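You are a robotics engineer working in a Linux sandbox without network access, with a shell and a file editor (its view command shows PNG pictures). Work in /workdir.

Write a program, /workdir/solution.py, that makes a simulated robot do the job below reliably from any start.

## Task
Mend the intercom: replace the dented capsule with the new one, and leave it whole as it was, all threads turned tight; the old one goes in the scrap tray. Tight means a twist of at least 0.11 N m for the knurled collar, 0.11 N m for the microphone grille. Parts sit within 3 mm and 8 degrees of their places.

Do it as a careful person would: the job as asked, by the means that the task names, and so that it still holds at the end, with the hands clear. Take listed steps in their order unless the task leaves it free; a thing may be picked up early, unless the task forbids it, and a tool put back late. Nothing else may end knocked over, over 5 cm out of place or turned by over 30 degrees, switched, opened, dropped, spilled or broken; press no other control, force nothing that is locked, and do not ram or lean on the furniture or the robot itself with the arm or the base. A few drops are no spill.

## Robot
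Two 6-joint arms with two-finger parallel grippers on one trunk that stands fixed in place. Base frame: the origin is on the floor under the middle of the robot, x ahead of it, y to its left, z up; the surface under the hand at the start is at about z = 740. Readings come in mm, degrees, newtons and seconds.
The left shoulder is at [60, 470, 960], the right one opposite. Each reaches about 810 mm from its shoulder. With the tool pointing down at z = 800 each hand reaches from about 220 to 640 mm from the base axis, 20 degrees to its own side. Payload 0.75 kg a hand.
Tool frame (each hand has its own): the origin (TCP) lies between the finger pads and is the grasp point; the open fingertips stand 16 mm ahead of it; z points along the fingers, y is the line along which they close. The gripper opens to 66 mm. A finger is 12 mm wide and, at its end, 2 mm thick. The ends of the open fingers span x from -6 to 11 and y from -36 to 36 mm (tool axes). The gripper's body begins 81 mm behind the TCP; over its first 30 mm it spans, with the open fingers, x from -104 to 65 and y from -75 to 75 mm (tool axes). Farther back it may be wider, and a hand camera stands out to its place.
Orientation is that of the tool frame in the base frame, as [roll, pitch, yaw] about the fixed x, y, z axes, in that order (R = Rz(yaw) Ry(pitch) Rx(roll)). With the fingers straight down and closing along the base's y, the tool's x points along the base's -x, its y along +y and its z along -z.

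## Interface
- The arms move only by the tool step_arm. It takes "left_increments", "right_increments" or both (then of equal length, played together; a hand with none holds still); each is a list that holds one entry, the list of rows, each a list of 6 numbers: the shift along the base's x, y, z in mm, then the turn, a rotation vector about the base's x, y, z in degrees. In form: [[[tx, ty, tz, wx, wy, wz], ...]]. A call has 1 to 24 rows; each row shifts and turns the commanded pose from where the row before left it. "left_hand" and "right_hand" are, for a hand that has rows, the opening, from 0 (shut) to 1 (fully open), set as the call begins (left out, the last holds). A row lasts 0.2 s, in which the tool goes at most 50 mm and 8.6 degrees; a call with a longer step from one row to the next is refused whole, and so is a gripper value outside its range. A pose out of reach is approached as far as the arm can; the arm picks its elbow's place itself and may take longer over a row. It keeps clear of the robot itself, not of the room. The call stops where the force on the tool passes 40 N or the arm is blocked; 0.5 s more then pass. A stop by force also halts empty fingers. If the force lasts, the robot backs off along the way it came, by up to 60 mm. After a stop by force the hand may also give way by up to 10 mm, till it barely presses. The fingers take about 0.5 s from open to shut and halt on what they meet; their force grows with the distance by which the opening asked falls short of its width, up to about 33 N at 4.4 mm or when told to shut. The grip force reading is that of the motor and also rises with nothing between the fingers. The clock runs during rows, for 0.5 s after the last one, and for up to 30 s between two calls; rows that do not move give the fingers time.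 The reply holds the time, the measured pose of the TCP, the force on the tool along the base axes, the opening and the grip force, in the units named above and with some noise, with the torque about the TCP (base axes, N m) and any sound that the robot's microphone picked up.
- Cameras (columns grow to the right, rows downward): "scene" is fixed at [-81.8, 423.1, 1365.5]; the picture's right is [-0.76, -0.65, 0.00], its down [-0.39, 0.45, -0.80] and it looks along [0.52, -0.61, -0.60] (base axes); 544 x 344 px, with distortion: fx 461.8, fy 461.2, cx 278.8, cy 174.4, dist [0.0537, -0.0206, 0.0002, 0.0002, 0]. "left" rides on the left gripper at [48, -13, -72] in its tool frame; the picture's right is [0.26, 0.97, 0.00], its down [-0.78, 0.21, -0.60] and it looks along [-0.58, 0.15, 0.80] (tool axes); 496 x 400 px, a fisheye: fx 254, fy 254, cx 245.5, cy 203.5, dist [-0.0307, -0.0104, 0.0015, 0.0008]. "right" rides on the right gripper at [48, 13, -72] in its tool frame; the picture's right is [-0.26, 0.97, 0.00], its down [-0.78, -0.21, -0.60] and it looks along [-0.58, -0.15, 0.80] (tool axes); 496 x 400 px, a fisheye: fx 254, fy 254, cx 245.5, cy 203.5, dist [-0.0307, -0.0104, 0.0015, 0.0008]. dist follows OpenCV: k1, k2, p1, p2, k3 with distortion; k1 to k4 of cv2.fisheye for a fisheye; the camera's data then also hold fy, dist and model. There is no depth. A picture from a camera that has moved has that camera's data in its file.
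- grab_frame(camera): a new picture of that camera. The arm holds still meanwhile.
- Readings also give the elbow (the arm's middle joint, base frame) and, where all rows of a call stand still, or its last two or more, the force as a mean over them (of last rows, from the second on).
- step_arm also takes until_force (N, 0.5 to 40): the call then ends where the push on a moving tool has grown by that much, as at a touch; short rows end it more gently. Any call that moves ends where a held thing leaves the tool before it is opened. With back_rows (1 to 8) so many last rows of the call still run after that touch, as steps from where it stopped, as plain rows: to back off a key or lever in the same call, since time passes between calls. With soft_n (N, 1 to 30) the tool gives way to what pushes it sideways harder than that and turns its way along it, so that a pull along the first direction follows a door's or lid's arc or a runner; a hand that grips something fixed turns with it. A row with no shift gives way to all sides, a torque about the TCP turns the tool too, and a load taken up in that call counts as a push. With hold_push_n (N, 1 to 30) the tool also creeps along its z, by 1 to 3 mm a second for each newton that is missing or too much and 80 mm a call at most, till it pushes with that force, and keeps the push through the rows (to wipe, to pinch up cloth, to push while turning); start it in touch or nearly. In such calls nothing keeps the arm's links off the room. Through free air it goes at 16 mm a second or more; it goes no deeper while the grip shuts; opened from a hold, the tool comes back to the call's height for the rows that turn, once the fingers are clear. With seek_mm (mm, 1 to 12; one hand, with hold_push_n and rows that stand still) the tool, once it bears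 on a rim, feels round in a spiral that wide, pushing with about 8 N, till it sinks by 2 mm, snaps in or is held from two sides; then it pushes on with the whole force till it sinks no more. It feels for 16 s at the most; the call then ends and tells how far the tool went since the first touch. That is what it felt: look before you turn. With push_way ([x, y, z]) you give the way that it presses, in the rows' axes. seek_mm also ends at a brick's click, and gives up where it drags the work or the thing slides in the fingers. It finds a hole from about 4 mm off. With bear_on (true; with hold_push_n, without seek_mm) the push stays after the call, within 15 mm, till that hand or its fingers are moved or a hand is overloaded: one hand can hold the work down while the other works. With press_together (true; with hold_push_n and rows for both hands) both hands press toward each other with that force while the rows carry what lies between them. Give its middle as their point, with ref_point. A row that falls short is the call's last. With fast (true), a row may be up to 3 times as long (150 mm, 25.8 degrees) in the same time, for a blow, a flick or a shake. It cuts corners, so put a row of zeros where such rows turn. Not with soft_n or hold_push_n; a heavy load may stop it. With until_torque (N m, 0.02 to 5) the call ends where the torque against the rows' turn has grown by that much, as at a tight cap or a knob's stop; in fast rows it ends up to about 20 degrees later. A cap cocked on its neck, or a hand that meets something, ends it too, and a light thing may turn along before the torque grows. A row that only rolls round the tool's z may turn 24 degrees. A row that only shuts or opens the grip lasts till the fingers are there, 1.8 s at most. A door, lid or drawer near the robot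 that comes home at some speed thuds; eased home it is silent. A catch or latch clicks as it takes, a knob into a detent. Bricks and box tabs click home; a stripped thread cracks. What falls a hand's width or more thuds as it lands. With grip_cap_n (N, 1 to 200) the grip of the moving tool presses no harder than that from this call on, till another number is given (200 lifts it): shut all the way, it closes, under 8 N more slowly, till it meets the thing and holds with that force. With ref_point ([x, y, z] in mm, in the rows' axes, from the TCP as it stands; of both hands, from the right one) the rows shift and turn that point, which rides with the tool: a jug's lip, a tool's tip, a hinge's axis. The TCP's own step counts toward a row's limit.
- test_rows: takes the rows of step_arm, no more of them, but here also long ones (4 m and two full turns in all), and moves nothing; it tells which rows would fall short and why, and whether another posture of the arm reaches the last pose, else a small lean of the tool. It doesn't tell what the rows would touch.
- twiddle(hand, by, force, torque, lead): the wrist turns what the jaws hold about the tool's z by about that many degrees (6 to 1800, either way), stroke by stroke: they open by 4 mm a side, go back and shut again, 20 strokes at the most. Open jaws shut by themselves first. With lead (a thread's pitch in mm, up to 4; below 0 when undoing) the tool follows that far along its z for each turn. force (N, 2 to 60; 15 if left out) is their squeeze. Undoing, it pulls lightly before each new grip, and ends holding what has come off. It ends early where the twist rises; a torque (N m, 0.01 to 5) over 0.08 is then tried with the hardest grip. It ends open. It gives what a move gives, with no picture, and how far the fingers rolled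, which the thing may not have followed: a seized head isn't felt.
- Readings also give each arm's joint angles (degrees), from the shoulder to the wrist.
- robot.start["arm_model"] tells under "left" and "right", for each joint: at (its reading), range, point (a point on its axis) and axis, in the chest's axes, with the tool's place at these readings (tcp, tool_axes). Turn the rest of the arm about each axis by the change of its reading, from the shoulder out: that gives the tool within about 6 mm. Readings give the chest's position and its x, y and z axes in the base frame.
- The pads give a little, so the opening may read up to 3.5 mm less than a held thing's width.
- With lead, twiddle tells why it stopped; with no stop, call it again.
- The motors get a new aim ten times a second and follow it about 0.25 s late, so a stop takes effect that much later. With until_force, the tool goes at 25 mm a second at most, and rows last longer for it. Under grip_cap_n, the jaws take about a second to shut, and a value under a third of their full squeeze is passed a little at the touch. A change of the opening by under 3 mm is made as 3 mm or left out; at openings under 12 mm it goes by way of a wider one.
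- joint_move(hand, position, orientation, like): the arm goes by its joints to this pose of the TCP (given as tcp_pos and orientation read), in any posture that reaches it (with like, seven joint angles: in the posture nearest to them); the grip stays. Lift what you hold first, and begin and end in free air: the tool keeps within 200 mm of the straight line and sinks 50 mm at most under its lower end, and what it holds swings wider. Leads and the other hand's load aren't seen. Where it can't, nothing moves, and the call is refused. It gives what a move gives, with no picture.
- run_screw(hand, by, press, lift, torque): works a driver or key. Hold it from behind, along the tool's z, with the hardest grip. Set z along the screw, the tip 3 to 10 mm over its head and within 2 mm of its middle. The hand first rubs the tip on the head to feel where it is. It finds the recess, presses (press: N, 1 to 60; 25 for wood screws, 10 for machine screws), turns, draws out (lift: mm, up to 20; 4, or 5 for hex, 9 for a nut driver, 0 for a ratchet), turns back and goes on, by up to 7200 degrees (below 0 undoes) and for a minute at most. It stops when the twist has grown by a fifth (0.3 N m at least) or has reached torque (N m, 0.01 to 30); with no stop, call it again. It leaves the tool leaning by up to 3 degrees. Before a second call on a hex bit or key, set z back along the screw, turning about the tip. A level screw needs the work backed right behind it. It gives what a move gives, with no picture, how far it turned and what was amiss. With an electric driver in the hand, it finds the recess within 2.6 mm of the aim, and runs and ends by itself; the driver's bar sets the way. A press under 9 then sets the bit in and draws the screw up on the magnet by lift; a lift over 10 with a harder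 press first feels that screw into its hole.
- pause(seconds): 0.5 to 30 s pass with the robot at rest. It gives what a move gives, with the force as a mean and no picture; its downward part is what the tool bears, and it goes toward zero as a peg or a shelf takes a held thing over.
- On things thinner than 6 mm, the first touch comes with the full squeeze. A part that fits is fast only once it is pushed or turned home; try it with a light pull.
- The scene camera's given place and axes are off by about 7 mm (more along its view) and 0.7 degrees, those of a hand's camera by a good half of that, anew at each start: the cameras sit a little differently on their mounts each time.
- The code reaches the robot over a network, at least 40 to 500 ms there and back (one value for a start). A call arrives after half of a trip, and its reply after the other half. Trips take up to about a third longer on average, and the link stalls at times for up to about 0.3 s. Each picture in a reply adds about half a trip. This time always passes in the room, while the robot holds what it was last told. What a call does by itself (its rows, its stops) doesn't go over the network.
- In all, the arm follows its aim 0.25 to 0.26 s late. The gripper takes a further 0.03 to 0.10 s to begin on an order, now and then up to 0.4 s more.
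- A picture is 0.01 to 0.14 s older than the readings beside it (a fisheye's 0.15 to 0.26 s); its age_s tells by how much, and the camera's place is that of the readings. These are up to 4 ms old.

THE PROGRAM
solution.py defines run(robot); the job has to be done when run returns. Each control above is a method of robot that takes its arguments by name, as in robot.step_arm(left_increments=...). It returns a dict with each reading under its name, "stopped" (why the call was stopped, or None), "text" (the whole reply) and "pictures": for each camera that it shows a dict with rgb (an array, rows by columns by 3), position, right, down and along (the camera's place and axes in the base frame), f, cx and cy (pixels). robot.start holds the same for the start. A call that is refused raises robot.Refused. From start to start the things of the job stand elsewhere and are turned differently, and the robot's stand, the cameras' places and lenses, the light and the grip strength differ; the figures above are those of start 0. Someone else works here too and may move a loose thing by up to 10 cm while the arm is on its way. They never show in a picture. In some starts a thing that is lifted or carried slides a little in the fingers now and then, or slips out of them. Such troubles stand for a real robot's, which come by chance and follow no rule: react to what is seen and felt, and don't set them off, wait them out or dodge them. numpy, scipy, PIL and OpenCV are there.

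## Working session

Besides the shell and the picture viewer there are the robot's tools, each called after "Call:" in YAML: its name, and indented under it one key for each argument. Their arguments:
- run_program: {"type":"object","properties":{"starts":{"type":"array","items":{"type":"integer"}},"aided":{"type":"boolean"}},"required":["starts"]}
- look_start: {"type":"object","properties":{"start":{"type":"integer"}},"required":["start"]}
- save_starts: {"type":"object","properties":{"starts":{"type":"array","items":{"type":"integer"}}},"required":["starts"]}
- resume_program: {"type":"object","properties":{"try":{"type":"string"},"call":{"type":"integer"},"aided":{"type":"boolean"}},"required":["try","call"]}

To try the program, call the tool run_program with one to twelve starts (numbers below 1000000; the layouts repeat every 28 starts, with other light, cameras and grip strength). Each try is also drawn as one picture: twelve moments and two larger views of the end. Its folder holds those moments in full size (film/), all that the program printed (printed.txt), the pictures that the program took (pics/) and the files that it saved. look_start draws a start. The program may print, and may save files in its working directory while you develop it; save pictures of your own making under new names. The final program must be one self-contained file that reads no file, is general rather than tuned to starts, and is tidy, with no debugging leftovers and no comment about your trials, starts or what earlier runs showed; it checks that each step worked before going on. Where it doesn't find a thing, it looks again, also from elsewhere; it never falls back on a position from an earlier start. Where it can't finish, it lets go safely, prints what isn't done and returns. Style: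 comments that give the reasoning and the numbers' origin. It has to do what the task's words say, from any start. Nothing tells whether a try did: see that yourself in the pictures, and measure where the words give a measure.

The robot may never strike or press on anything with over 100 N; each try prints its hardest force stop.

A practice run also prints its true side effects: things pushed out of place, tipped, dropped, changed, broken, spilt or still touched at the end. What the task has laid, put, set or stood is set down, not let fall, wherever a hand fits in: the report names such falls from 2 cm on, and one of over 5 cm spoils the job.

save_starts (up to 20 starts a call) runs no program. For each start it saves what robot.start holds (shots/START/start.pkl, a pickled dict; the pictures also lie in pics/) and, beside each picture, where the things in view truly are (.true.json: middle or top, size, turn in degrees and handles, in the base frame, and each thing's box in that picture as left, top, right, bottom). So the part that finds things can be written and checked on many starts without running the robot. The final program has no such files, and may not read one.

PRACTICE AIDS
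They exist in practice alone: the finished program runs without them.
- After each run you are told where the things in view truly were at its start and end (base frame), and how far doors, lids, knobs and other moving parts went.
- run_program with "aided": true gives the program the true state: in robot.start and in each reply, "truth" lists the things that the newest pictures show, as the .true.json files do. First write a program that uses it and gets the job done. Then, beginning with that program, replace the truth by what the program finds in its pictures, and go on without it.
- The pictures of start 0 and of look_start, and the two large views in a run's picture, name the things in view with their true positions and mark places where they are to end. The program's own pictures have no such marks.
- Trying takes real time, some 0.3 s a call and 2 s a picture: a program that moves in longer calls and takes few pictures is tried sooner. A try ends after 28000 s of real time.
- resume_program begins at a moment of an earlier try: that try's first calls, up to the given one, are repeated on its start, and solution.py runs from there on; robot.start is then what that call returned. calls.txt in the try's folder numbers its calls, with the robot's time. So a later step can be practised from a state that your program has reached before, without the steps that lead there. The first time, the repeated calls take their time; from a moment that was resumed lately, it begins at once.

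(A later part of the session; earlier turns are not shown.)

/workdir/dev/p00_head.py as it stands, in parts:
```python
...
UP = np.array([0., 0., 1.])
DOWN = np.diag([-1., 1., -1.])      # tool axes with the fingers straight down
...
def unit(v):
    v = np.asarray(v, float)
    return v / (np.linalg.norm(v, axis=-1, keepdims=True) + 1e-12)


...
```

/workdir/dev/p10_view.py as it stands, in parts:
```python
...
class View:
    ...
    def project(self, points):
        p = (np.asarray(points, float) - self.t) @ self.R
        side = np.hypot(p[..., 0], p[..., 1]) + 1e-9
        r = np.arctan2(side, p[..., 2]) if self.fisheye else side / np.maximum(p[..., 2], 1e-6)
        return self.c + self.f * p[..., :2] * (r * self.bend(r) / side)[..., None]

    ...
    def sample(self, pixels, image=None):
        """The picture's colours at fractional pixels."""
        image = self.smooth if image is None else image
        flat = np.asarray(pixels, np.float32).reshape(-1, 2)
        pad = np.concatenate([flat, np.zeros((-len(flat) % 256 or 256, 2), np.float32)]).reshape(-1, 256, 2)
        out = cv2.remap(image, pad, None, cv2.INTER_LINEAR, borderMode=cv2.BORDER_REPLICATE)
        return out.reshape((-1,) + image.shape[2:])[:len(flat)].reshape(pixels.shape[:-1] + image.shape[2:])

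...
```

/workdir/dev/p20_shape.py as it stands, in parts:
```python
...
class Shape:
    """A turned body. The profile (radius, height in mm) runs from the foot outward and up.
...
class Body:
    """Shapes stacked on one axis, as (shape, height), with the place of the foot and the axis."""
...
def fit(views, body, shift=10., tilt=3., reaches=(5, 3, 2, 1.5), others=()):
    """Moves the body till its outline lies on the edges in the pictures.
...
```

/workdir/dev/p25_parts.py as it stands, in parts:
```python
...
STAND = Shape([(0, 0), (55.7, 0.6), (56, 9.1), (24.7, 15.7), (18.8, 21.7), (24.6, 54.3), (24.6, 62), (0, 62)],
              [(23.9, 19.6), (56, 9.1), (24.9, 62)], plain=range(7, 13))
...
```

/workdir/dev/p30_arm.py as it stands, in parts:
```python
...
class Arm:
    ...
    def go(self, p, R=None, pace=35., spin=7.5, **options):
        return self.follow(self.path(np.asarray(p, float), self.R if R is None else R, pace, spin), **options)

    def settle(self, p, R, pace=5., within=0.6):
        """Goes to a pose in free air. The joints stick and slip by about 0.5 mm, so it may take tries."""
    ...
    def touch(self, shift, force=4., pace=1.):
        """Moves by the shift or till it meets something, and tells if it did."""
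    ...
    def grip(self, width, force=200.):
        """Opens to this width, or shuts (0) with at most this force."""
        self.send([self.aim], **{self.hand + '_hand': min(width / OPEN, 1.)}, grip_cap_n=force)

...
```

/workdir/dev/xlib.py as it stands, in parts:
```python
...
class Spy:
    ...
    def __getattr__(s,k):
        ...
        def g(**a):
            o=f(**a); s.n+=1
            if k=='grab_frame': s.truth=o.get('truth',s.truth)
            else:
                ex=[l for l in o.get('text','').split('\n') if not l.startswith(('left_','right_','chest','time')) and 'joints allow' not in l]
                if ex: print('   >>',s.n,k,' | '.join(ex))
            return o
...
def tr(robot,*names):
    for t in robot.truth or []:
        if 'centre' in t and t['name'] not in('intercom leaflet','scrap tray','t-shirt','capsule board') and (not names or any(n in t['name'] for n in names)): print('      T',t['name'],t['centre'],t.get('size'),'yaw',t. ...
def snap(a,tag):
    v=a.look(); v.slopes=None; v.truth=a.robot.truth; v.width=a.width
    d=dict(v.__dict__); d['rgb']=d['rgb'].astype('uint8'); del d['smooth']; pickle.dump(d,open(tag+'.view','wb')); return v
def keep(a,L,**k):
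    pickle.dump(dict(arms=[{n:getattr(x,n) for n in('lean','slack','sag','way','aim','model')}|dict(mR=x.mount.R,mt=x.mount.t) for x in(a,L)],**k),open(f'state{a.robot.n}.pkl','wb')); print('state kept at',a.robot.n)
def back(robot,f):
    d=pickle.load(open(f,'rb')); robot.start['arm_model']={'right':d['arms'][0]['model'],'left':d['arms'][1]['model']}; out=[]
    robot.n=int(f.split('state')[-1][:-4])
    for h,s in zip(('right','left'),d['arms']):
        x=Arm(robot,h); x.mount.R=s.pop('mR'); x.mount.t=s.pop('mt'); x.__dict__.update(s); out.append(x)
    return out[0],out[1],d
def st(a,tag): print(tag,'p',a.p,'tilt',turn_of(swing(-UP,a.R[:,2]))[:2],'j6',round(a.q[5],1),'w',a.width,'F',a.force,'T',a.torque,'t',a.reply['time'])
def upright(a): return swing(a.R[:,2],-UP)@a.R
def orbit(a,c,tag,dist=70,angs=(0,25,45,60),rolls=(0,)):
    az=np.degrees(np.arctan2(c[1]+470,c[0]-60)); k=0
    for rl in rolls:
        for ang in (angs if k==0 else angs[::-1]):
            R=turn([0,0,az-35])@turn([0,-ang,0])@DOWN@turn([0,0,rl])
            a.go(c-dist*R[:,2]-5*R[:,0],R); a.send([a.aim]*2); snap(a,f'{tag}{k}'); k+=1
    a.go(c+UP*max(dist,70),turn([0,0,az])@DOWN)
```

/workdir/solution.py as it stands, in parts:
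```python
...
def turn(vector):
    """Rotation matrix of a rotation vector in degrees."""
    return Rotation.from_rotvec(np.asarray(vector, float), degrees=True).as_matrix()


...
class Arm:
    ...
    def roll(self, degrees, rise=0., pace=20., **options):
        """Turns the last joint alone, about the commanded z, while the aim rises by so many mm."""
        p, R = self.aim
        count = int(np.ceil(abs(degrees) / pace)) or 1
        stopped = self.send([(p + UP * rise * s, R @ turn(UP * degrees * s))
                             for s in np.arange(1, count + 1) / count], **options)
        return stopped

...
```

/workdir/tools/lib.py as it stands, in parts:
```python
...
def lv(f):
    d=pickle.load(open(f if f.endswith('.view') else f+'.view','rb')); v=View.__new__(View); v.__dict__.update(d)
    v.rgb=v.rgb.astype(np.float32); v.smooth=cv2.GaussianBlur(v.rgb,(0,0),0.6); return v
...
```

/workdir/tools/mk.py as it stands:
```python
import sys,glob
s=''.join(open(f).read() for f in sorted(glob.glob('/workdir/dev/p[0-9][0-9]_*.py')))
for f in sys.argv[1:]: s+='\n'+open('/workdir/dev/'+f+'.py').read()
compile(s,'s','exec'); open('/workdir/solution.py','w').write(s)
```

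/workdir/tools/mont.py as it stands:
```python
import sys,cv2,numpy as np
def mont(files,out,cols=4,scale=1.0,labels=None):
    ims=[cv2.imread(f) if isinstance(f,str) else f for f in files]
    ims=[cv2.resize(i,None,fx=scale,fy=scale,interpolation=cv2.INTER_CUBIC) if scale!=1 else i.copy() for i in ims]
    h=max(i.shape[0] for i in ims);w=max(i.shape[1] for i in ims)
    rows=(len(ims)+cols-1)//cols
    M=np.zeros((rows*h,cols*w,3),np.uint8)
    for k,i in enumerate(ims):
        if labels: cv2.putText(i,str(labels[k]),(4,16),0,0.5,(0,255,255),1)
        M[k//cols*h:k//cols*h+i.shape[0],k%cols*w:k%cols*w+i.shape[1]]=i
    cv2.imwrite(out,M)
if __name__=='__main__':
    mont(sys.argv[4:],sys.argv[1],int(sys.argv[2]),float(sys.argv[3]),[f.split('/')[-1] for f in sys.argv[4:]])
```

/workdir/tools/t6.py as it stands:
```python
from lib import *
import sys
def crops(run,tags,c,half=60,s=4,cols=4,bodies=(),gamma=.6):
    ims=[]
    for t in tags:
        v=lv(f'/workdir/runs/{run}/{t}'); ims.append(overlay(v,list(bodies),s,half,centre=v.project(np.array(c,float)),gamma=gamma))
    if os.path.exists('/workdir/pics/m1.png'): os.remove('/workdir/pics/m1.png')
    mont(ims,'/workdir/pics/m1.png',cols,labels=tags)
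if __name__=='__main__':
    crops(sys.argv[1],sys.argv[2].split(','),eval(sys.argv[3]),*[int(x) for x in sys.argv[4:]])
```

Call:
resume_program:
  try: "018_start0"
  call: 161
  aided: true

```text
start 0: the program ran to its end; ended at 389 s after 69 calls; force stops 0; side effects: none; picture: runs/019_start0/film.png
truly, at the start (base frame, mm): intercom microphone middle [346.0, -49.0, 778.0], turned -62.0 degrees; new capsule middle [436.0, -285.0, 763.0], turned -135.0 degrees; microphone grille middle [346.0, -49.0, 831.0], turned -62.0 degrees; scrap tray top [438.0, 122.0, 744.0], turned -115.0 degrees; capsule board middle [421.0, -257.0, 748.0], turned -81.0 degrees; scrap tray middle [438.0, 122.0, 751.0], turned -115.0 degrees; intercom leaflet middle [638.0, -56.0, 873.0], turned -92.0 degrees
truly, at the end (base frame, mm): intercom microphone middle [346.0, -49.0, 778.0], turned -61.0 degrees; shock ring middle [346.0, -49.0, 821.0], turned -62.0 degrees; pop filter middle [235.0, -107.0, 751.0], turned -116.0 degrees; new capsule middle [436.0, -285.0, 763.0], turned -135.0 degrees; knurled collar middle [364.0, -146.0, 750.0], turned 159.0 degrees; microphone grille middle [300.0, -189.0, 768.0], turned -118.0 degrees; dented capsule middle [346.0, -49.0, 825.0], turned -61.0 degrees; scrap tray top [438.0, 122.0, 744.0], turned -115.0 degrees; scrap tray middle [438.0, 122.0, 751.0], turned -115.0 degrees; capsule board middle [421.0, -257.0, 748.0], turned -81.0 degrees; intercom leaflet middle [638.0, -56.0, 873.0], turned -92.0 degrees
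    T intercom microphone [346.0, -49.0, 778.0] [112.0, 112.0, 76.0] yaw -61.0 tilt 0 [740.0, 816.0]
      T knurled collar [346.0, -49.0, 820.0] [35.0, 35.0, 19.0] yaw 53.0 tilt 0 [810.0, 829.0]
      T dented capsule [346.0, -49.0, 825.0] [26.0, 26.0, 31.0] yaw -61.0 tilt 0 [809.0, 840.0]
state kept at 199
shut p [347.4 -53.2 827.9] tilt [-0.04 -0.04] j6 159.7 w 35.0 F [-1.03 -1.41  0.45] T [-0.09  0.07  0.02] t 338.2
up p [346.6 -53.5 830.5] tilt [-0.23  0.01] j6 159.8 w 35.0 F [ 0.8  1.2 -4.3] T [ 0.21 -0.05 -0.03] t 340.0
      T intercom microphone [346.0, -49.0, 778.0] [112.0, 112.0, 76.0] yaw -61.0 tilt 0 [740.0, 816.0]
      T knurled collar [346.0, -50.0, 823.0] [35.0, 35.0, 19.0] yaw 53.0 tilt 0 [813.0, 832.0]
      T dented capsule [346.0, -49.0, 825.0] [26.0, 26.0, 31.0] yaw -61.0 tilt 0 [809.0, 840.0]
up p [346.1 -53.8 866.8] tilt [-0.32  0.04] j6 160.3 w 35.0 F [ 1.7  2.4 -1.8] T [ 0.15 -0.13 -0.03] t 343.8
      T intercom microphone [346.0, -49.0, 778.0] [112.0, 112.0, 76.0] yaw -61.0 tilt 0 [740.0, 816.0]
      T shock ring [346.0, -49.0, 821.0] [26.0, 26.0, 6.0] yaw -62.0 tilt 0 [818.0, 824.0]
      T knurled collar [346.0, -51.0, 859.0] [35.0, 35.0, 19.0] yaw 52.0 tilt 0 [849.0, 869.0]
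      T dented capsule [346.0, -49.0, 825.0] [26.0, 26.0, 31.0] yaw -61.0 tilt 0 [809.0, 840.0]
sag [-0.06 -1.27 -0.62 -0.03  0.51 -0.08]
      T knurled collar [363.0, -147.0, 762.0] [35.0, 35.0, 19.0] yaw 159.0 tilt 1 [752.0, 772.0]
   >> 210 step_arm stopped in row 15 (right hand): the force on the tool changed by as much as was asked; the commanded pose now lies on the row's line, as far along as the tool got
True
down p [ 365.2 -150.3  758.8] tilt [ 0.14 -0.08] j6 44.9 w 35.0 F [-1.2  0.  -0.3] T [ 0.16 -0.08 -0.06] t 356.3
      T knurled collar [364.0, -146.0, 750.0] [35.0, 35.0, 19.0] yaw 159.0 tilt 0 [740.0, 759.0]
sag [-0.06 -0.14 -0.26  0.12 -0.83 -0.72]
      T intercom microphone [346.0, -49.0, 778.0] [112.0, 112.0, 76.0] yaw -61.0 tilt 0 [740.0, 816.0]
      T shock ring [346.0, -49.0, 821.0] [26.0, 26.0, 6.0] yaw -62.0 tilt 0 [818.0, 824.0]
      T new capsule [436.0, -285.0, 763.0] [26.0, 26.0, 31.0] yaw -135.0 tilt 0 [748.0, 779.0]
      T knurled collar [364.0, -146.0, 750.0] [35.0, 35.0, 19.0] yaw 159.0 tilt 0 [740.0, 759.0]
      T microphone grille [300.0, -189.0, 768.0] [48.0, 48.0, 57.0] yaw -118.0 tilt 0 [740.0, 797.0]
      T dented capsule [346.0, -49.0, 825.0] [26.0, 26.0, 31.0] yaw -61.0 tilt 0 [809.0, 840.0]
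state kept at 230
```

```bash
cd /workdir && cat runs/019_start0/printed.txt | cut -c1-150 | head -48 | grep -v dented;  python3 tools/t6.py 019_start0 k0,k1,k2,k3,k4,j2 346.6,-51.5,820 50 5 3
```

```text
[346.39 -52.22 738.39] 0.8841309823677582
at p [346.7 -52.  826.9] tilt [-0.11  0.08] j6 159.6 w 66.0 F [ 1.5  2.2 -1. ] T [-0.15  0.01  0.01] t 272.1
state kept at 168
[346.96 -53.14 738.66] 0.9190600522193212
      T intercom microphone [346.0, -49.0, 778.0] [112.0, 112.0, 76.0] yaw -61.0 tilt 0 [740.0, 816.0]
      T knurled collar [346.0, -49.0, 818.0] [35.0, 35.0, 19.0] yaw -61.0 tilt 0 [808.0, 827.0]
shut p [347.  -52.2 826.9] tilt [-0.14 -0.01] j6 159.6 w 35.3 F [ 1.03  1.41 -0.11] T [-0.08  0.04  0.  ] t 273.9
 roll p [347.2 -52.4 827.6] tilt [-0.19 -0.03] j6 -159.8 w 35.3 F [-0.8 -1.1 -0.5] T [ 0.12 -0.18 -0.01] t 277.7
back p [347.2 -52.5 826.4] tilt [ 0.04 -0.06] j6 158.9 w 45.4 F [ 1.   2.5 -1.4] T [ 0.07 -0.11  0.01] t 282.5
[346.69 -53.09 738.63] 0.9279538904899135
      T intercom microphone [346.0, -49.0, 778.0] [112.0, 112.0, 76.0] yaw -61.0 tilt 0 [740.0, 816.0]
      T knurled collar [346.0, -49.0, 819.0] [35.0, 35.0, 19.0] yaw -102.0 tilt 0 [809.0, 828.0]
shut p [347.1 -52.5 826.4] tilt [ 0.05 -0.06] j6 159.2 w 34.3 F [3.48 5.23 0.31] T [-0.17  0.11  0.05] t 284.2
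 roll p [347.5 -52.5 827.3] tilt [-0.05 -0.05] j6 -159.7 w 34.3 F [-1.1 -3.  -0.6] T [ 0.3  -0.12 -0.01] t 288.3
back p [347.  -52.8 826.8] tilt [-0.04 -0.04] j6 159.5 w 45.4 F [-1.2 -2.5 -1.6] T [ 0.16 -0.16  0.04] t 293.3
[346.57 -53.5  738.49] 0.9169054441260746
      T intercom microphone [346.0, -49.0, 778.0] [112.0, 112.0, 76.0] yaw -61.0 tilt 0 [740.0, 816.0]
      T knurled collar [346.0, -49.0, 820.0] [35.0, 35.0, 19.0] yaw -143.0 tilt 0 [810.0, 829.0]
shut p [347.2 -53.  826.9] tilt [-0.04 -0.04] j6 159.6 w 35.0 F [-2.32 -3.41 -0.18] T [ 0.16 -0.09  0.03] t 295.1
 roll p [347.  -53.  827.3] tilt [-0.1   0.03] j6 -159.7 w 35.0 F [-1.5 -2.9 -0.3] T [ 0.12 -0.13  0.  ] t 298.9
back p [347.  -52.7 827.1] tilt [ 0.05 -0.06] j6 159.3 w 45.0 F [-0.5 -1.1 -0.1] T [ 0.02 -0.08  0.01] t 304.4
[346.54 -53.32 738.6 ] 0.9077809798270894
      T intercom microphone [346.0, -49.0, 778.0] [112.0, 112.0, 76.0] yaw -61.0 tilt 0 [740.0, 816.0]
      T knurled collar [346.0, -49.0, 820.0] [35.0, 35.0, 19.0] yaw 176.0 tilt 0 [810.0, 829.0]
shut p [347.  -52.6 827.2] tilt [ 0.06 -0.06] j6 159.7 w 35.2 F [ 0.46  0.47 -0.14] T [-0.07 -0.03  0.03] t 305.6
 roll p [347.1 -52.9 827.6] tilt [0.04 0.  ] j6 -159.7 w 35.2 F [-0.7 -3.1  1. ] T [ 0.1  -0.15  0.05] t 309.4
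back p [346.6 -52.9 827.5] tilt [-0.04 -0.04] j6 159.7 w 45.2 F [-0.8 -3.4  0. ] T [ 0.13 -0.15  0.05] t 314.5
[346.48 -53.53 738.67] 0.9002849002849003
      T intercom microphone [346.0, -49.0, 778.0] [112.0, 112.0, 76.0] yaw -61.0 tilt 0 [740.0, 816.0]
      T knurled collar [346.0, -49.0, 820.0] [35.0, 35.0, 19.0] yaw 136.0 tilt 0 [810.0, 829.0]
shut p [347.  -53.  827.8] tilt [-0.04 -0.04] j6 159.7 w 34.2 F [-2.05 -3.34 -0.01] T [ 0.05 -0.09  0.01] t 316.2
 roll p [346.7 -53.  828. ] tilt [-0.1   0.03] j6 -159.6 w 34.2 F [-2.9 -4.4 -0.5] T [ 0.14 -0.16  0.01] t 320.1
back p [346.1 -53.1 827.4] tilt [-0.23  0.01] j6 159.7 w 45.2 F [ 0.4 -1.  -0.2] T [-0.13  0.04  0.03] t 325.8
[346.71 -53.26 738.65] 0.8888888888888888
      T intercom microphone [346.0, -49.0, 778.0] [112.0, 112.0, 76.0] yaw -61.0 tilt 0 [740.0, 816.0]
      T knurled collar [346.0, -49.0, 820.0] [35.0, 35.0, 19.0] yaw 95.0 tilt 0 [810.0, 829.0]
shut p [347.1 -53.4 827.7] tilt [-0.16 -0.11] j6 159.8 w 35.2 F [-2.28 -3.7  -0.19] T [ 0.1  -0.15  0.02] t 327.5
 roll p [346.2 -53.  828. ] tilt [-0.19 -0.03] j6 -159.7 w 35.2 F [-3.2 -5.3 -0.4] T [ 0.08 -0.07 -0.03] t 331.3
back p [346.  -52.7 827.8] tilt [-0.14 -0.01] j6 159.7 w 45.2 F [-1.7 -3.   0.2] T [0.   0.01 0.05] t 337.0
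      T intercom microphone [346.0, -49.0, 778.0] [112.0, 112.0, 76.0] yaw -61.0 tilt 0 [740.0, 816.0]
      T knurled collar [346.0, -49.0, 820.0] [35.0, 35.0, 19.0] yaw 53.0 tilt 0 [810.0, 829.0]
```

View /workdir/pics/m1.png

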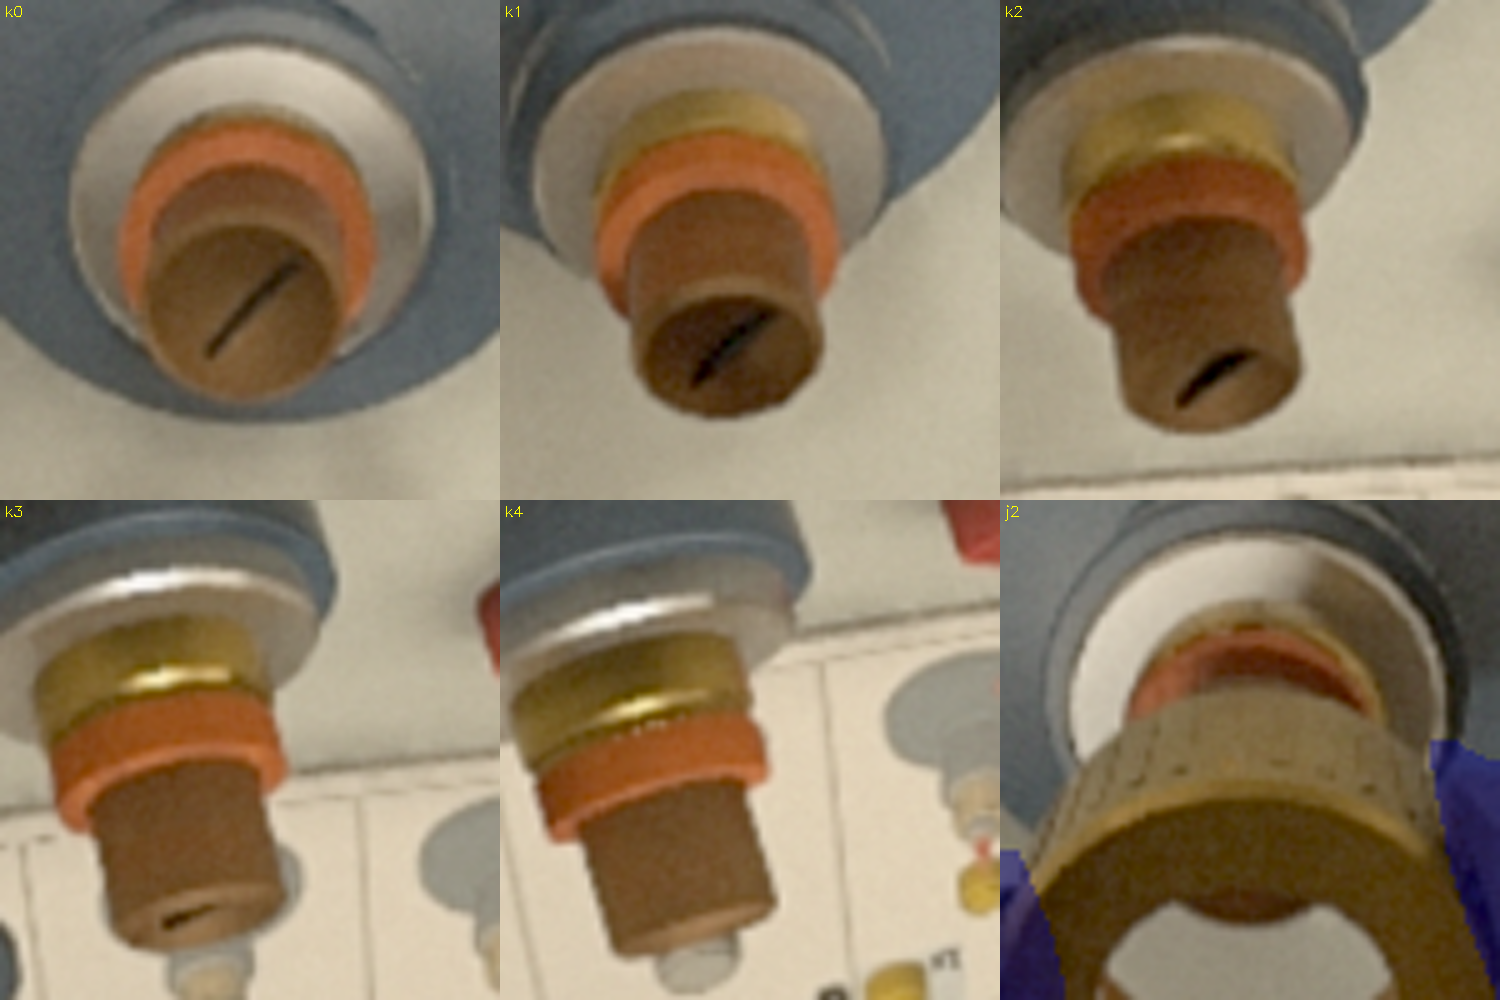

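```bash
cd /workdir && cat > dev/x6.py <<'E'
FOOT=Shape(STAND.profile,STAND.marks[:2],plain=range(7,13))
def run(robot):
    robot=Spy(robot); a,L,d=back(robot,'/workdir/runs/019_start0/state230.pkl'); foot=d['foot']
    R=upright(a); X=R[:,0]
    a.settle(foot+UP*125-3.5*X,R); v=snap(a,'h0'); b=fit(v,Body(FOOT,foot),tilt=.01); print(b.foot,b.support); foot=b.foot
    a.grip(40); a.settle(foot+UP*95.5-3.5*X,R); st(a,'at'); keep(a,L,foot=foot); snap(a,'h1')
    a.grip(0,3); st(a,'shut'); print(a.reply['right_finger_force']); snap(a,'j0'); tr(robot,'inter','dent','ring')
    a.go(a.p+UP*5,pace=2,relax=False,learn=0); st(a,'up'); snap(a,'j1'); tr(robot,'inter','dent','ring')
    a.go(a.p+UP*35,pace=4); st(a,'up'); snap(a,'j2'); tr(robot,'inter','dent','ring')
    a.go([430,-130,880],DOWN); a.go([430,-130,770],DOWN); print('sag',a.sag); snap(a,'j3'); tr(robot,'ring')
    print(a.touch(-UP*20,3)); st(a,'down'); snap(a,'j4'); tr(robot,'ring')
    a.grip(50); a.go(a.p+UP*30,learn=1); snap(a,'j5'); a.go(a.p+UP*90,learn=1); print('sag',a.sag)
    orbit(a,foot+UP*80,'k',60,angs=(0,20,35,50,62)); tr(robot)
    R=upright(a); X=R[:,0]
    a.settle(foot+UP*125-2*X,R); v=snap(a,'h2'); b=fit(v,Body(FOOT,foot),tilt=.01); print(b.foot,b.support); foot=b.foot
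    a.grip(40); a.settle(foot+UP*100-2*X,R); st(a,'at'); keep(a,L,foot=foot); snap(a,'h3')
    a.grip(0,15); st(a,'shut'); snap(a,'l0')
    a.go(a.p+UP*5,pace=2,relax=False,learn=0); st(a,'up'); snap(a,'l1'); tr(robot,'inter','dent')
    a.go(a.p+UP*25,pace=4); st(a,'up'); snap(a,'l2'); tr(robot,'inter','dent')
    a.go([440,-60,870],DOWN); a.go([440,-60,782],DOWN); print('sag',a.sag); snap(a,'l3'); tr(robot,'dent')
    print(a.touch(-UP*20,3)); st(a,'down'); snap(a,'l4'); tr(robot,'dent')
    a.grip(50); a.go(a.p+UP*30,learn=1); snap(a,'l5'); a.go(a.p+UP*90,learn=1); tr(robot,'dent')
    orbit(a,foot+UP*72,'m',50,angs=(0,20,35,50,62)); 
    orbit(a,np.array([436,-287,762.]),'n',70,angs=(0,20,35,48)); tr(robot); keep(a,L,foot=foot)
E
python3 tools/mk.py xlib x6
```

```text
(no output)
```

Call:
resume_program:
  try: "019_start0"
  call: 230
  aided: true

```text
start 0: the program ran to its end; ended at 542 s after 99 calls; force stops 1, the hardest at 46 N; side effects: none; picture: runs/020_start0/film.png
truly, at the start (base frame, mm): intercom microphone middle [346.0, -49.0, 778.0], turned -62.0 degrees; new capsule middle [436.0, -285.0, 763.0], turned -135.0 degrees; microphone grille middle [346.0, -49.0, 831.0], turned -62.0 degrees; scrap tray top [438.0, 122.0, 744.0], turned -115.0 degrees; capsule board middle [421.0, -257.0, 748.0], turned -81.0 degrees; scrap tray middle [438.0, 122.0, 751.0], turned -115.0 degrees; intercom leaflet middle [638.0, -56.0, 873.0], turned -92.0 degrees
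truly, at the end (base frame, mm): intercom microphone middle [434.0, -68.0, 779.0], turned -110.0 degrees; shock ring middle [422.0, -129.0, 742.0], turned -119.0 degrees; pop filter middle [235.0, -107.0, 751.0], turned -116.0 degrees; new capsule middle [436.0, -285.0, 763.0], turned -135.0 degrees; knurled collar middle [364.0, -146.0, 750.0], turned 159.0 degrees; microphone grille middle [300.0, -189.0, 768.0], turned -118.0 degrees; dented capsule middle [434.0, -67.0, 825.0], turned -109.0 degrees; scrap tray top [438.0, 122.0, 744.0], turned -115.0 degrees; capsule board middle [421.0, -257.0, 748.0], turned -81.0 degrees; intercom leaflet middle [638.0, -56.0, 873.0], turned -92.0 degrees; scrap tray middle [438.0, 122.0, 751.0], turned -115.0 degrees
h as was asked; the commanded pose now lies on the row's line, as far along as the tool got
True
down p [440.9 -69.3 835.8] tilt [-1.14  0.63] j6 46.5 w 18.6 F [ 1.1  0.1 -6.3] T [-0.14  0.11 -0.02] t 478.2
      T dented capsule [434.0, -66.0, 826.0] [26.0, 26.0, 31.0] yaw -109.0 tilt 2 [810.0, 842.0]
   >> 295 step_arm stops so far: 1, the hardest at 46 N
   >> 296 step_arm stops so far: 1, the hardest at 46 N
   >> 298 step_arm stops so far: 1, the hardest at 46 N
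      T dented capsule [434.0, -67.0, 825.0] [26.0, 26.0, 31.0] yaw -109.0 tilt 1 [810.0, 841.0]
   >> 299 step_arm stops so far: 1, the hardest at 46 N
   >> 300 step_arm stops so far: 1, the hardest at 46 N
   >> 302 step_arm stops so far: 1, the hardest at 46 N
   >> 303 step_arm stops so far: 1, the hardest at 46 N
   >> 305 step_arm stops so far: 1, the hardest at 46 N
   >> 306 step_arm stops so far: 1, the hardest at 46 N
   >> 308 step_arm stops so far: 1, the hardest at 46 N
   >> 309 step_arm stops so far: 1, the hardest at 46 N
   >> 311 step_arm stops so far: 1, the hardest at 46 N
   >> 312 step_arm stops so far: 1, the hardest at 46 N
   >> 314 step_arm stops so far: 1, the hardest at 46 N
   >> 315 step_arm stops so far: 1, the hardest at 46 N
   >> 316 step_arm stops so far: 1, the hardest at 46 N
   >> 317 step_arm stops so far: 1, the hardest at 46 N
   >> 319 step_arm stops so far: 1, the hardest at 46 N
   >> 320 step_arm stops so far: 1, the hardest at 46 N
   >> 322 step_arm stops so far: 1, the hardest at 46 N
   >> 323 step_arm stops so far: 1, the hardest at 46 N
   >> 325 step_arm stops so far: 1, the hardest at 46 N
   >> 326 step_arm stops so far: 1, the hardest at 46 N
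   >> 328 step_arm stops so far: 1, the hardest at 46 N
   >> 329 step_arm stops so far: 1, the hardest at 46 N
      T intercom microphone [434.0, -68.0, 779.0] [112.0, 112.0, 76.0] yaw -110.0 tilt 1 [740.0, 818.0]
      T shock ring [422.0, -129.0, 742.0] [26.0, 26.0, 6.0] yaw -119.0 tilt 0 [739.0, 745.0]
      T pop filter [235.0, -107.0, 751.0] [34.0, 34.0, 22.0] yaw -116.0 tilt 0 [740.0, 762.0]
      T new capsule [436.0, -285.0, 763.0] [26.0, 26.0, 31.0] yaw -135.0 tilt 0 [748.0, 779.0]
      T knurled collar [364.0, -146.0, 750.0] [35.0, 35.0, 19.0] yaw 159.0 tilt 0 [740.0, 759.0]
      T microphone grille [300.0, -189.0, 768.0] [48.0, 48.0, 57.0] yaw -118.0 tilt 0 [740.0, 797.0]
      T dented capsule [434.0, -67.0, 825.0] [26.0, 26.0, 31.0] yaw -109.0 tilt 1 [810.0, 841.0]
state kept at 329
```

```bash
cd /workdir && sed -i "s/'chest','time'))/'chest','time','stops so far'))/" dev/xlib.py && cat runs/020_start0/printed.txt | grep -v "stops so" | cut -c1-150 | head -52;  python3 tools/t6.py 020_start0 k2,k3,k4,j0,j1,j2 346.6,-51.5,822 50 5 3
```

```text
[347.04 -51.99 738.35] 0.9363867684478372
at p [349.4 -49.6 835.1] tilt [ 0.11 -0.17] j6 -0.2 w 40.0 F [-1.3 -2.7 -0.1] T [-0.05  0.    0.  ] t 397.8
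state kept at 236
shut p [349.5 -49.5 835.3] tilt [ 0.11 -0.17] j6 -0.2 w 26.0 F [-0.26 -0.31 -0.44] T [-0.02 -0.01  0.05] t 399.9
3.0
      T intercom microphone [346.0, -49.0, 778.0] [112.0, 112.0, 76.0] yaw -61.0 tilt 0 [740.0, 816.0]
      T shock ring [346.0, -49.0, 821.0] [26.0, 26.0, 6.0] yaw -62.0 tilt 0 [818.0, 824.0]
      T dented capsule [346.0, -49.0, 825.0] [26.0, 26.0, 31.0] yaw -61.0 tilt 0 [809.0, 840.0]
up p [349.6 -48.6 839.1] tilt [0.14 0.05] j6 -0.3 w 26.0 F [-1.  -0.4 -4.3] T [ 0.11 -0.15 -0.01] t 401.7
      T intercom microphone [346.0, -49.0, 778.0] [112.0, 112.0, 76.0] yaw -61.0 tilt 0 [740.0, 816.0]
      T shock ring [347.0, -49.0, 825.0] [26.0, 26.0, 6.0] yaw -62.0 tilt 0 [822.0, 828.0]
      T dented capsule [346.0, -49.0, 825.0] [26.0, 26.0, 31.0] yaw -61.0 tilt 0 [809.0, 840.0]
up p [350.  -47.5 872.3] tilt [0.2  0.13] j6 -0.1 w 25.8 F [ 0.5  1.7 -1.4] T [ 0.11 -0.1   0.02] t 405.3
      T intercom microphone [346.0, -49.0, 778.0] [112.0, 112.0, 76.0] yaw -61.0 tilt 0 [740.0, 816.0]
      T shock ring [347.0, -48.0, 858.0] [26.0, 26.0, 6.0] yaw -64.0 tilt 6 [853.0, 863.0]
      T dented capsule [346.0, -49.0, 825.0] [26.0, 26.0, 31.0] yaw -61.0 tilt 0 [809.0, 840.0]
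sag [-0.06 -0.44 -0.26 -0.12 -0.98 -0.33]
      T shock ring [422.0, -129.0, 753.0] [26.0, 26.0, 6.0] yaw -119.0 tilt 5 [749.0, 758.0]
   >> 248 step_arm stopped in row 3 (right hand): the force on the tool changed by as much as was asked; the commanded pose now lies on the row's line
True
down p [ 427.2 -132.7  764.9] tilt [-0.15  0.43] j6 41.6 w 25.8 F [-0.9 -0.3 -0.2] T [ 0.08 -0.14 -0.03] t 413.5
      T shock ring [421.0, -129.0, 749.0] [26.0, 26.0, 6.0] yaw -119.0 tilt 5 [745.0, 754.0]
sag [-0.06 -1.19  1.17 -0.19 -1.73 -0.2 ]
      T intercom microphone [346.0, -49.0, 778.0] [112.0, 112.0, 76.0] yaw -61.0 tilt 0 [740.0, 816.0]
      T shock ring [422.0, -129.0, 743.0] [26.0, 26.0, 6.0] yaw -119.0 tilt 0 [740.0, 746.0]
      T pop filter [235.0, -107.0, 751.0] [34.0, 34.0, 22.0] yaw -116.0 tilt 0 [740.0, 762.0]
      T new capsule [436.0, -285.0, 763.0] [26.0, 26.0, 31.0] yaw -135.0 tilt 0 [748.0, 779.0]
      T knurled collar [364.0, -146.0, 750.0] [35.0, 35.0, 19.0] yaw 159.0 tilt 0 [740.0, 759.0]
      T microphone grille [300.0, -189.0, 768.0] [48.0, 48.0, 57.0] yaw -118.0 tilt 0 [740.0, 797.0]
      T dented capsule [346.0, -49.0, 825.0] [26.0, 26.0, 31.0] yaw -61.0 tilt 0 [809.0, 840.0]
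[347.03 -52.18 738.4 ] 0.9393139841688655
at p [347.7 -50.1 838.1] tilt [-0.1  -0.14] j6 0.9 w 39.8 F [-0.7 -1.7 -1.2] T [ 0.21 -0.03 -0.03] t 463.6
state kept at 281
shut p [348.3 -50.5 838.6] tilt [-0.09 -0.14] j6 0.9 w 19.0 F [-0.2  -0.78 -0.84] T [ 0.04 -0.04 -0.04] t 465.8
up p [347.2 -51.7 838.7] tilt [-0.3   0.26] j6 0.8 w 19.0 F [ -1.   -1.5 -10.2] T [ 0.19 -0.18 -0.03] t 467.6
      T intercom microphone [345.0, -50.0, 778.0] [112.0, 112.0, 76.0] yaw -61.0 tilt 0 [740.0, 816.0]
      T dented capsule [345.0, -50.0, 825.0] [26.0, 26.0, 31.0] yaw -61.0 tilt 0 [809.0, 840.0]
up p [343.2 -56.1 844.6] tilt [-2.03  1.79] j6 0.9 w 18.8 F [  4.7   5.5 -13.1] T [-0.06  0.09 -0.04] t 470.7
      T intercom microphone [341.0, -56.0, 784.0] [112.0, 112.0, 76.0] yaw -60.0 tilt 1 [745.0, 822.0]
      T dented capsule [341.0, -55.0, 830.0] [26.0, 26.0, 31.0] yaw -60.0 tilt 1 [814.0, 846.0]
sag [ 0.07 -2.25  0.9  -0.06 -1.88 -0.05]
      T dented capsule [439.0, -57.0, 825.0] [26.0, 26.0, 31.0] yaw -111.0 tilt 0 [809.0, 840.0]
True
down p [440.9 -69.3 835.8] tilt [-1.14  0.63] j6 46.5 w 18.6 F [ 1.1  0.1 -6.3] T [-0.14  0.11 -0.02] t 478.2
      T dented capsule [434.0, -66.0, 826.0] [26.0, 26.0, 31.0] yaw -109.0 tilt 2 [810.0, 842.0]
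      T dented capsule [434.0, -67.0, 825.0] [26.0, 26.0, 31.0] yaw -109.0 tilt 1 [810.0, 841.0]
      T intercom microphone [434.0, -68.0, 779.0] [112.0, 112.0, 76.0] yaw -110.0 tilt 1 [740.0, 818.0]
      T shock ring [422.0, -129.0, 742.0] [26.0, 26.0, 6.0] yaw -119.0 tilt 0 [739.0, 745.0]
      T pop filter [235.0, -107.0, 751.0] [34.0, 34.0, 22.0] yaw -116.0 tilt 0 [740.0, 762.0]
      T new capsule [436.0, -285.0, 763.0] [26.0, 26.0, 31.0] yaw -135.0 tilt 0 [748.0, 779.0]
      T knurled collar [364.0, -146.0, 750.0] [35.0, 35.0, 19.0] yaw 159.0 tilt 0 [740.0, 759.0]
      T microphone grille [300.0, -189.0, 768.0] [48.0, 48.0, 57.0] yaw -118.0 tilt 0 [740.0, 797.0]
```

View /workdir/pics/m1.png

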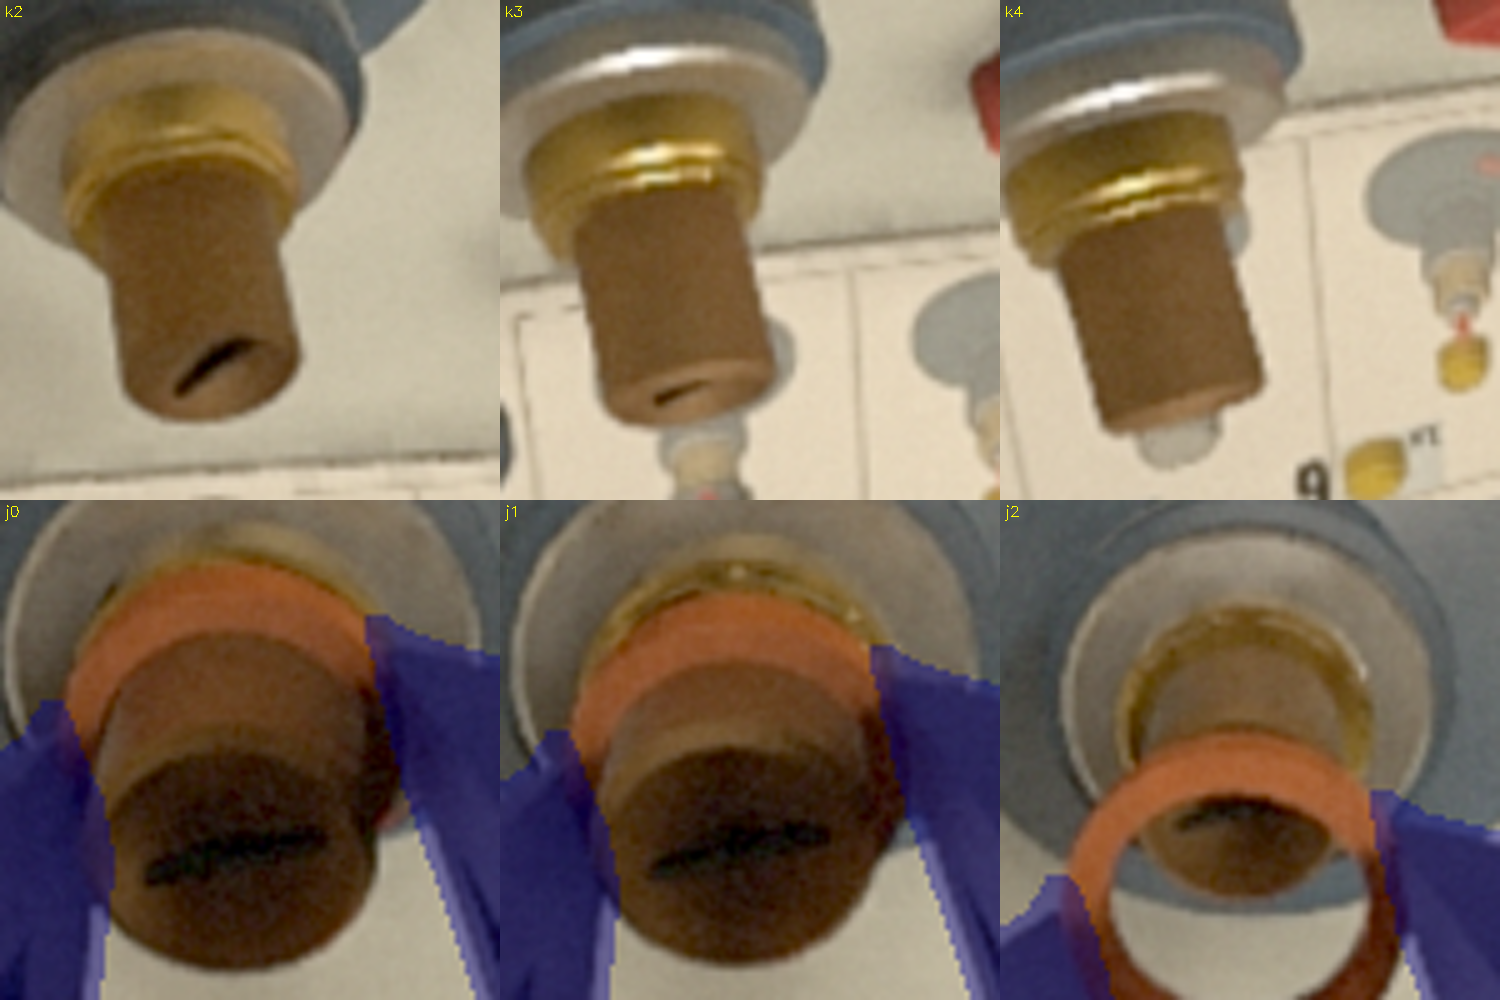

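```bash
cd /workdir
cat > dev/x7.py <<'E'
def run(robot):
    robot=Spy(robot); a,L,d=back(robot,'/workdir/runs/020_start0/state281.pkl'); foot=d['foot']
    a.grip(0); st(a,'shut'); snap(a,'l0'); tr(robot,'inter','dent')
    for k in (-10,-10,-20,-40,-80,40,80):
        a.roll(k); st(a,f'roll{k}'); snap(a,'l1'); tr(robot,'inter','dent')
    a.grip(50); a.go(foot+UP*160,DOWN)
    for i,(y,z) in enumerate(((-150,900),(-50,900),(50,900))):
        a.go([440,y,z+30],turn([0,-25,0])@DOWN); snap(a,f'leaf{i}')
    a.go([440,-150,930],DOWN); a.roll(-170)
    for i,(y,z) in enumerate(((-160,900),(-60,900))):
        a.go([500,y,z],turn([0,-80,0])@DOWN@turn([0,0,180])); snap(a,f'leafb{i}')
E
python3 tools/mk.py xlib x7
```

```text
(no output)
```

Call:
resume_program:
  try: "020_start0"
  call: 281
  aided: true

```text
start 0: the program crashed; ended at 488 s after 26 calls; force stops 0; side effects: none; picture: runs/021_start0/film.png
truly, at the start (base frame, mm): intercom microphone middle [346.0, -49.0, 778.0], turned -62.0 degrees; new capsule middle [436.0, -285.0, 763.0], turned -135.0 degrees; microphone grille middle [346.0, -49.0, 831.0], turned -62.0 degrees; scrap tray top [438.0, 122.0, 744.0], turned -115.0 degrees; capsule board middle [421.0, -257.0, 748.0], turned -81.0 degrees; scrap tray middle [438.0, 122.0, 751.0], turned -115.0 degrees; intercom leaflet middle [638.0, -56.0, 873.0], turned -92.0 degrees
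truly, at the end (base frame, mm): intercom microphone middle [348.0, -50.0, 778.0], turned -46.0 degrees; shock ring middle [422.0, -129.0, 743.0], turned -119.0 degrees; pop filter middle [235.0, -107.0, 751.0], turned -116.0 degrees; new capsule middle [436.0, -285.0, 763.0], turned -135.0 degrees; knurled collar middle [364.0, -146.0, 750.0], turned 159.0 degrees; microphone grille middle [300.0, -189.0, 768.0], turned -118.0 degrees; dented capsule middle [348.0, -50.0, 826.0], turned -44.0 degrees; scrap tray top [438.0, 122.0, 744.0], turned -115.0 degrees; scrap tray middle [438.0, 122.0, 751.0], turned -115.0 degrees; intercom leaflet middle [638.0, -56.0, 873.0], turned -92.0 degrees; capsule board middle [421.0, -257.0, 748.0], turned -81.0 degrees; t-shirt middle [598.0, 405.0, 751.0], its own corners (two of the hem, then the upper outer ends) [[755.0, 450.0, 749.0], [755.0, 358.0, 750.0], [653.0, 305.0, 750.0], [653.0, 506.0, 750.0]], the middle of its top edge [781.0, 405.0, 742.0], 29% lying open
 838.4] tilt [-0.23  0.07] j6 -78.2 w 18.2 F [-0.1 -0.3 -1. ] T [-0.02  0.09 -0.04] t 469.0
      T intercom microphone [348.0, -50.0, 778.0] [112.0, 112.0, 76.0] yaw -46.0 tilt 0 [740.0, 816.0]
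      T dented capsule [348.0, -50.0, 825.0] [26.0, 26.0, 31.0] yaw -6.0 tilt 0 [809.0, 840.0]
roll-80 p [348.1 -53.6 839.5] tilt [-0.55  0.2 ] j6 -158.7 w 18.2 F [ 0.7 -2.   6. ] T [-0.25  0.09 -0.03] t 470.6
      T intercom microphone [349.0, -50.0, 779.0] [112.0, 112.0, 76.0] yaw -46.0 tilt 1 [740.0, 817.0]
      T dented capsule [350.0, -49.0, 827.0] [26.0, 26.0, 31.0] yaw 75.0 tilt 5 [810.0, 844.0]
roll40 p [347.  -52.4 839.7] tilt [-0.4   0.27] j6 -119.2 w 18.2 F [-0.2 -0.8  2.5] T [-0.19  0.16 -0.02] t 471.8
      T intercom microphone [348.0, -50.0, 778.0] [112.0, 112.0, 76.0] yaw -46.0 tilt 0 [740.0, 816.0]
      T dented capsule [349.0, -49.0, 827.0] [26.0, 26.0, 31.0] yaw 35.0 tilt 4 [810.0, 843.0]
roll80 p [348.9 -51.2 839.9] tilt [0.05 0.04] j6 -39.4 w 18.2 F [ 0.  -2.1 -0.4] T [-0.1   0.06  0.01] t 473.6
      T intercom microphone [348.0, -50.0, 778.0] [112.0, 112.0, 76.0] yaw -46.0 tilt 0 [740.0, 816.0]
      T dented capsule [348.0, -51.0, 827.0] [26.0, 26.0, 31.0] yaw -45.0 tilt 4 [810.0, 844.0]
   >> 306 step_arm right hand out of reach, approached as far as the arm can: row 2 (row 2: the arm is stretched; short by 6.0 mm and 1.0 degrees)
Traceback (most recent call last):
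  File "solution.py", line 672, in run
    a.go([440,-150,930],DOWN); a.roll(-170)
                               ~~~~~~^^^^^^
  File "solution.py", line 606, in roll
    stopped = self.send([(p + UP * rise * s, R @ turn(UP * degrees * s))
  File "solution.py", line 509, in send
    self.read(self.robot.step_arm(**{self.hand + '_increments': [np.array(some).tolist()]}, **options))
              ~~~~~~~~~~~~~~~~~~~^^^^^^^^^^^^^^^^^^^^^^^^^^^^^^^^^^^^^^^^^^^^^^^^^^^^^^^^^^^^^^^^^^^^^
  File "solution.py", line 633, in g
    o=f(**a); s.n+=1
Refused: row 1 steps farther than a row can; nothing moved
```

```bash
cd /workdir && cat runs/021_start0/printed.txt | cut -c1-150 | head -16; cat > tools/t7.py <<'E'
from lib import *
def flat(v,look,up,size=700,f=900):
    z=unit(np.array(look,float)-v.t); x=unit(np.cross(z,up)); y=np.cross(z,x)
    g=np.stack(np.meshgrid(np.arange(size*2)-size,np.arange(size)-size/2),-1)/f
    return v.sample(v.project(v.t+100*(z+g[...,:1]*x+g[...,1:]*y)),v.rgb)[:,:,::-1].astype('uint8')
if __name__=='__main__':
    v=lv('runs/021_start0/leaf0'); cv2.imwrite('pics/m1.png',v.rgb[:,:,::-1])
    ims=[cv2.resize(lv(f).rgb[::-1,::-1,::-1].astype('uint8'),None,fx=1.6,fy=1.6,interpolation=cv2.INTER_CUBIC) for f in sorted(glob.glob('runs/021_start0/leaf*'))]
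    mont(ims,'pics/m1.png',2)
E
python3 tools/t7.py
```

```text
shut p [348.5 -50.7 838. ] tilt [-0.09 -0.14] j6 0.9 w 18.4 F [-0.16 -1.04 -0.74] T [0.14 0.02 0.01] t 464.6
      T intercom microphone [346.0, -49.0, 778.0] [112.0, 112.0, 76.0] yaw -61.0 tilt 0 [740.0, 816.0]
      T dented capsule [346.0, -49.0, 825.0] [26.0, 26.0, 31.0] yaw -61.0 tilt 0 [809.0, 840.0]
roll-10 p [348.1 -50.7 838. ] tilt [-0.05  0.07] j6 -8.2 w 18.5 F [-2.6 -3.2 -0.5] T [ 0.1  -0.08 -0.04] t 465.7
      T intercom microphone [346.0, -49.0, 778.0] [112.0, 112.0, 76.0] yaw -58.0 tilt 0 [740.0, 816.0]
      T dented capsule [346.0, -49.0, 825.0] [26.0, 26.0, 31.0] yaw -54.0 tilt 0 [809.0, 840.0]
roll-10 p [347.8 -50.1 838.2] tilt [0.03 0.06] j6 -18.7 w 18.5 F [-0.3  0.3  0.8] T [ 0.06 -0.11 -0.01] t 466.8
      T intercom microphone [346.0, -49.0, 778.0] [112.0, 112.0, 76.0] yaw -58.0 tilt 0 [740.0, 816.0]
      T dented capsule [346.0, -49.0, 825.0] [26.0, 26.0, 31.0] yaw -48.0 tilt 0 [809.0, 840.0]
roll-20 p [347.1 -49.4 838.2] tilt [0.07 0.13] j6 -38.1 w 18.2 F [0.6 3.  1.9] T [-0.3   0.09 -0.13] t 467.8
      T intercom microphone [346.0, -49.0, 778.0] [112.0, 112.0, 76.0] yaw -58.0 tilt 0 [740.0, 816.0]
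      T dented capsule [346.0, -49.0, 825.0] [26.0, 26.0, 31.0] yaw -41.0 tilt 0 [809.0, 840.0]
   >> 290 step_arm heard: pop
roll-40 p [346.6 -50.6 838.4] tilt [-0.23  0.07] j6 -78.2 w 18.2 F [-0.1 -0.3 -1. ] T [-0.02  0.09 -0.04] t 469.0
      T intercom microphone [348.0, -50.0, 778.0] [112.0, 112.0, 76.0] yaw -46.0 tilt 0 [740.0, 816.0]
      T dented capsule [348.0, -50.0, 825.0] [26.0, 26.0, 31.0] yaw -6.0 tilt 0 [809.0, 840.0][ WARN:0@0.287] global loadsave.cpp:1063 imwrite_ Unsupported depth image for selected encoder is fallbacked to CV_8U.
```

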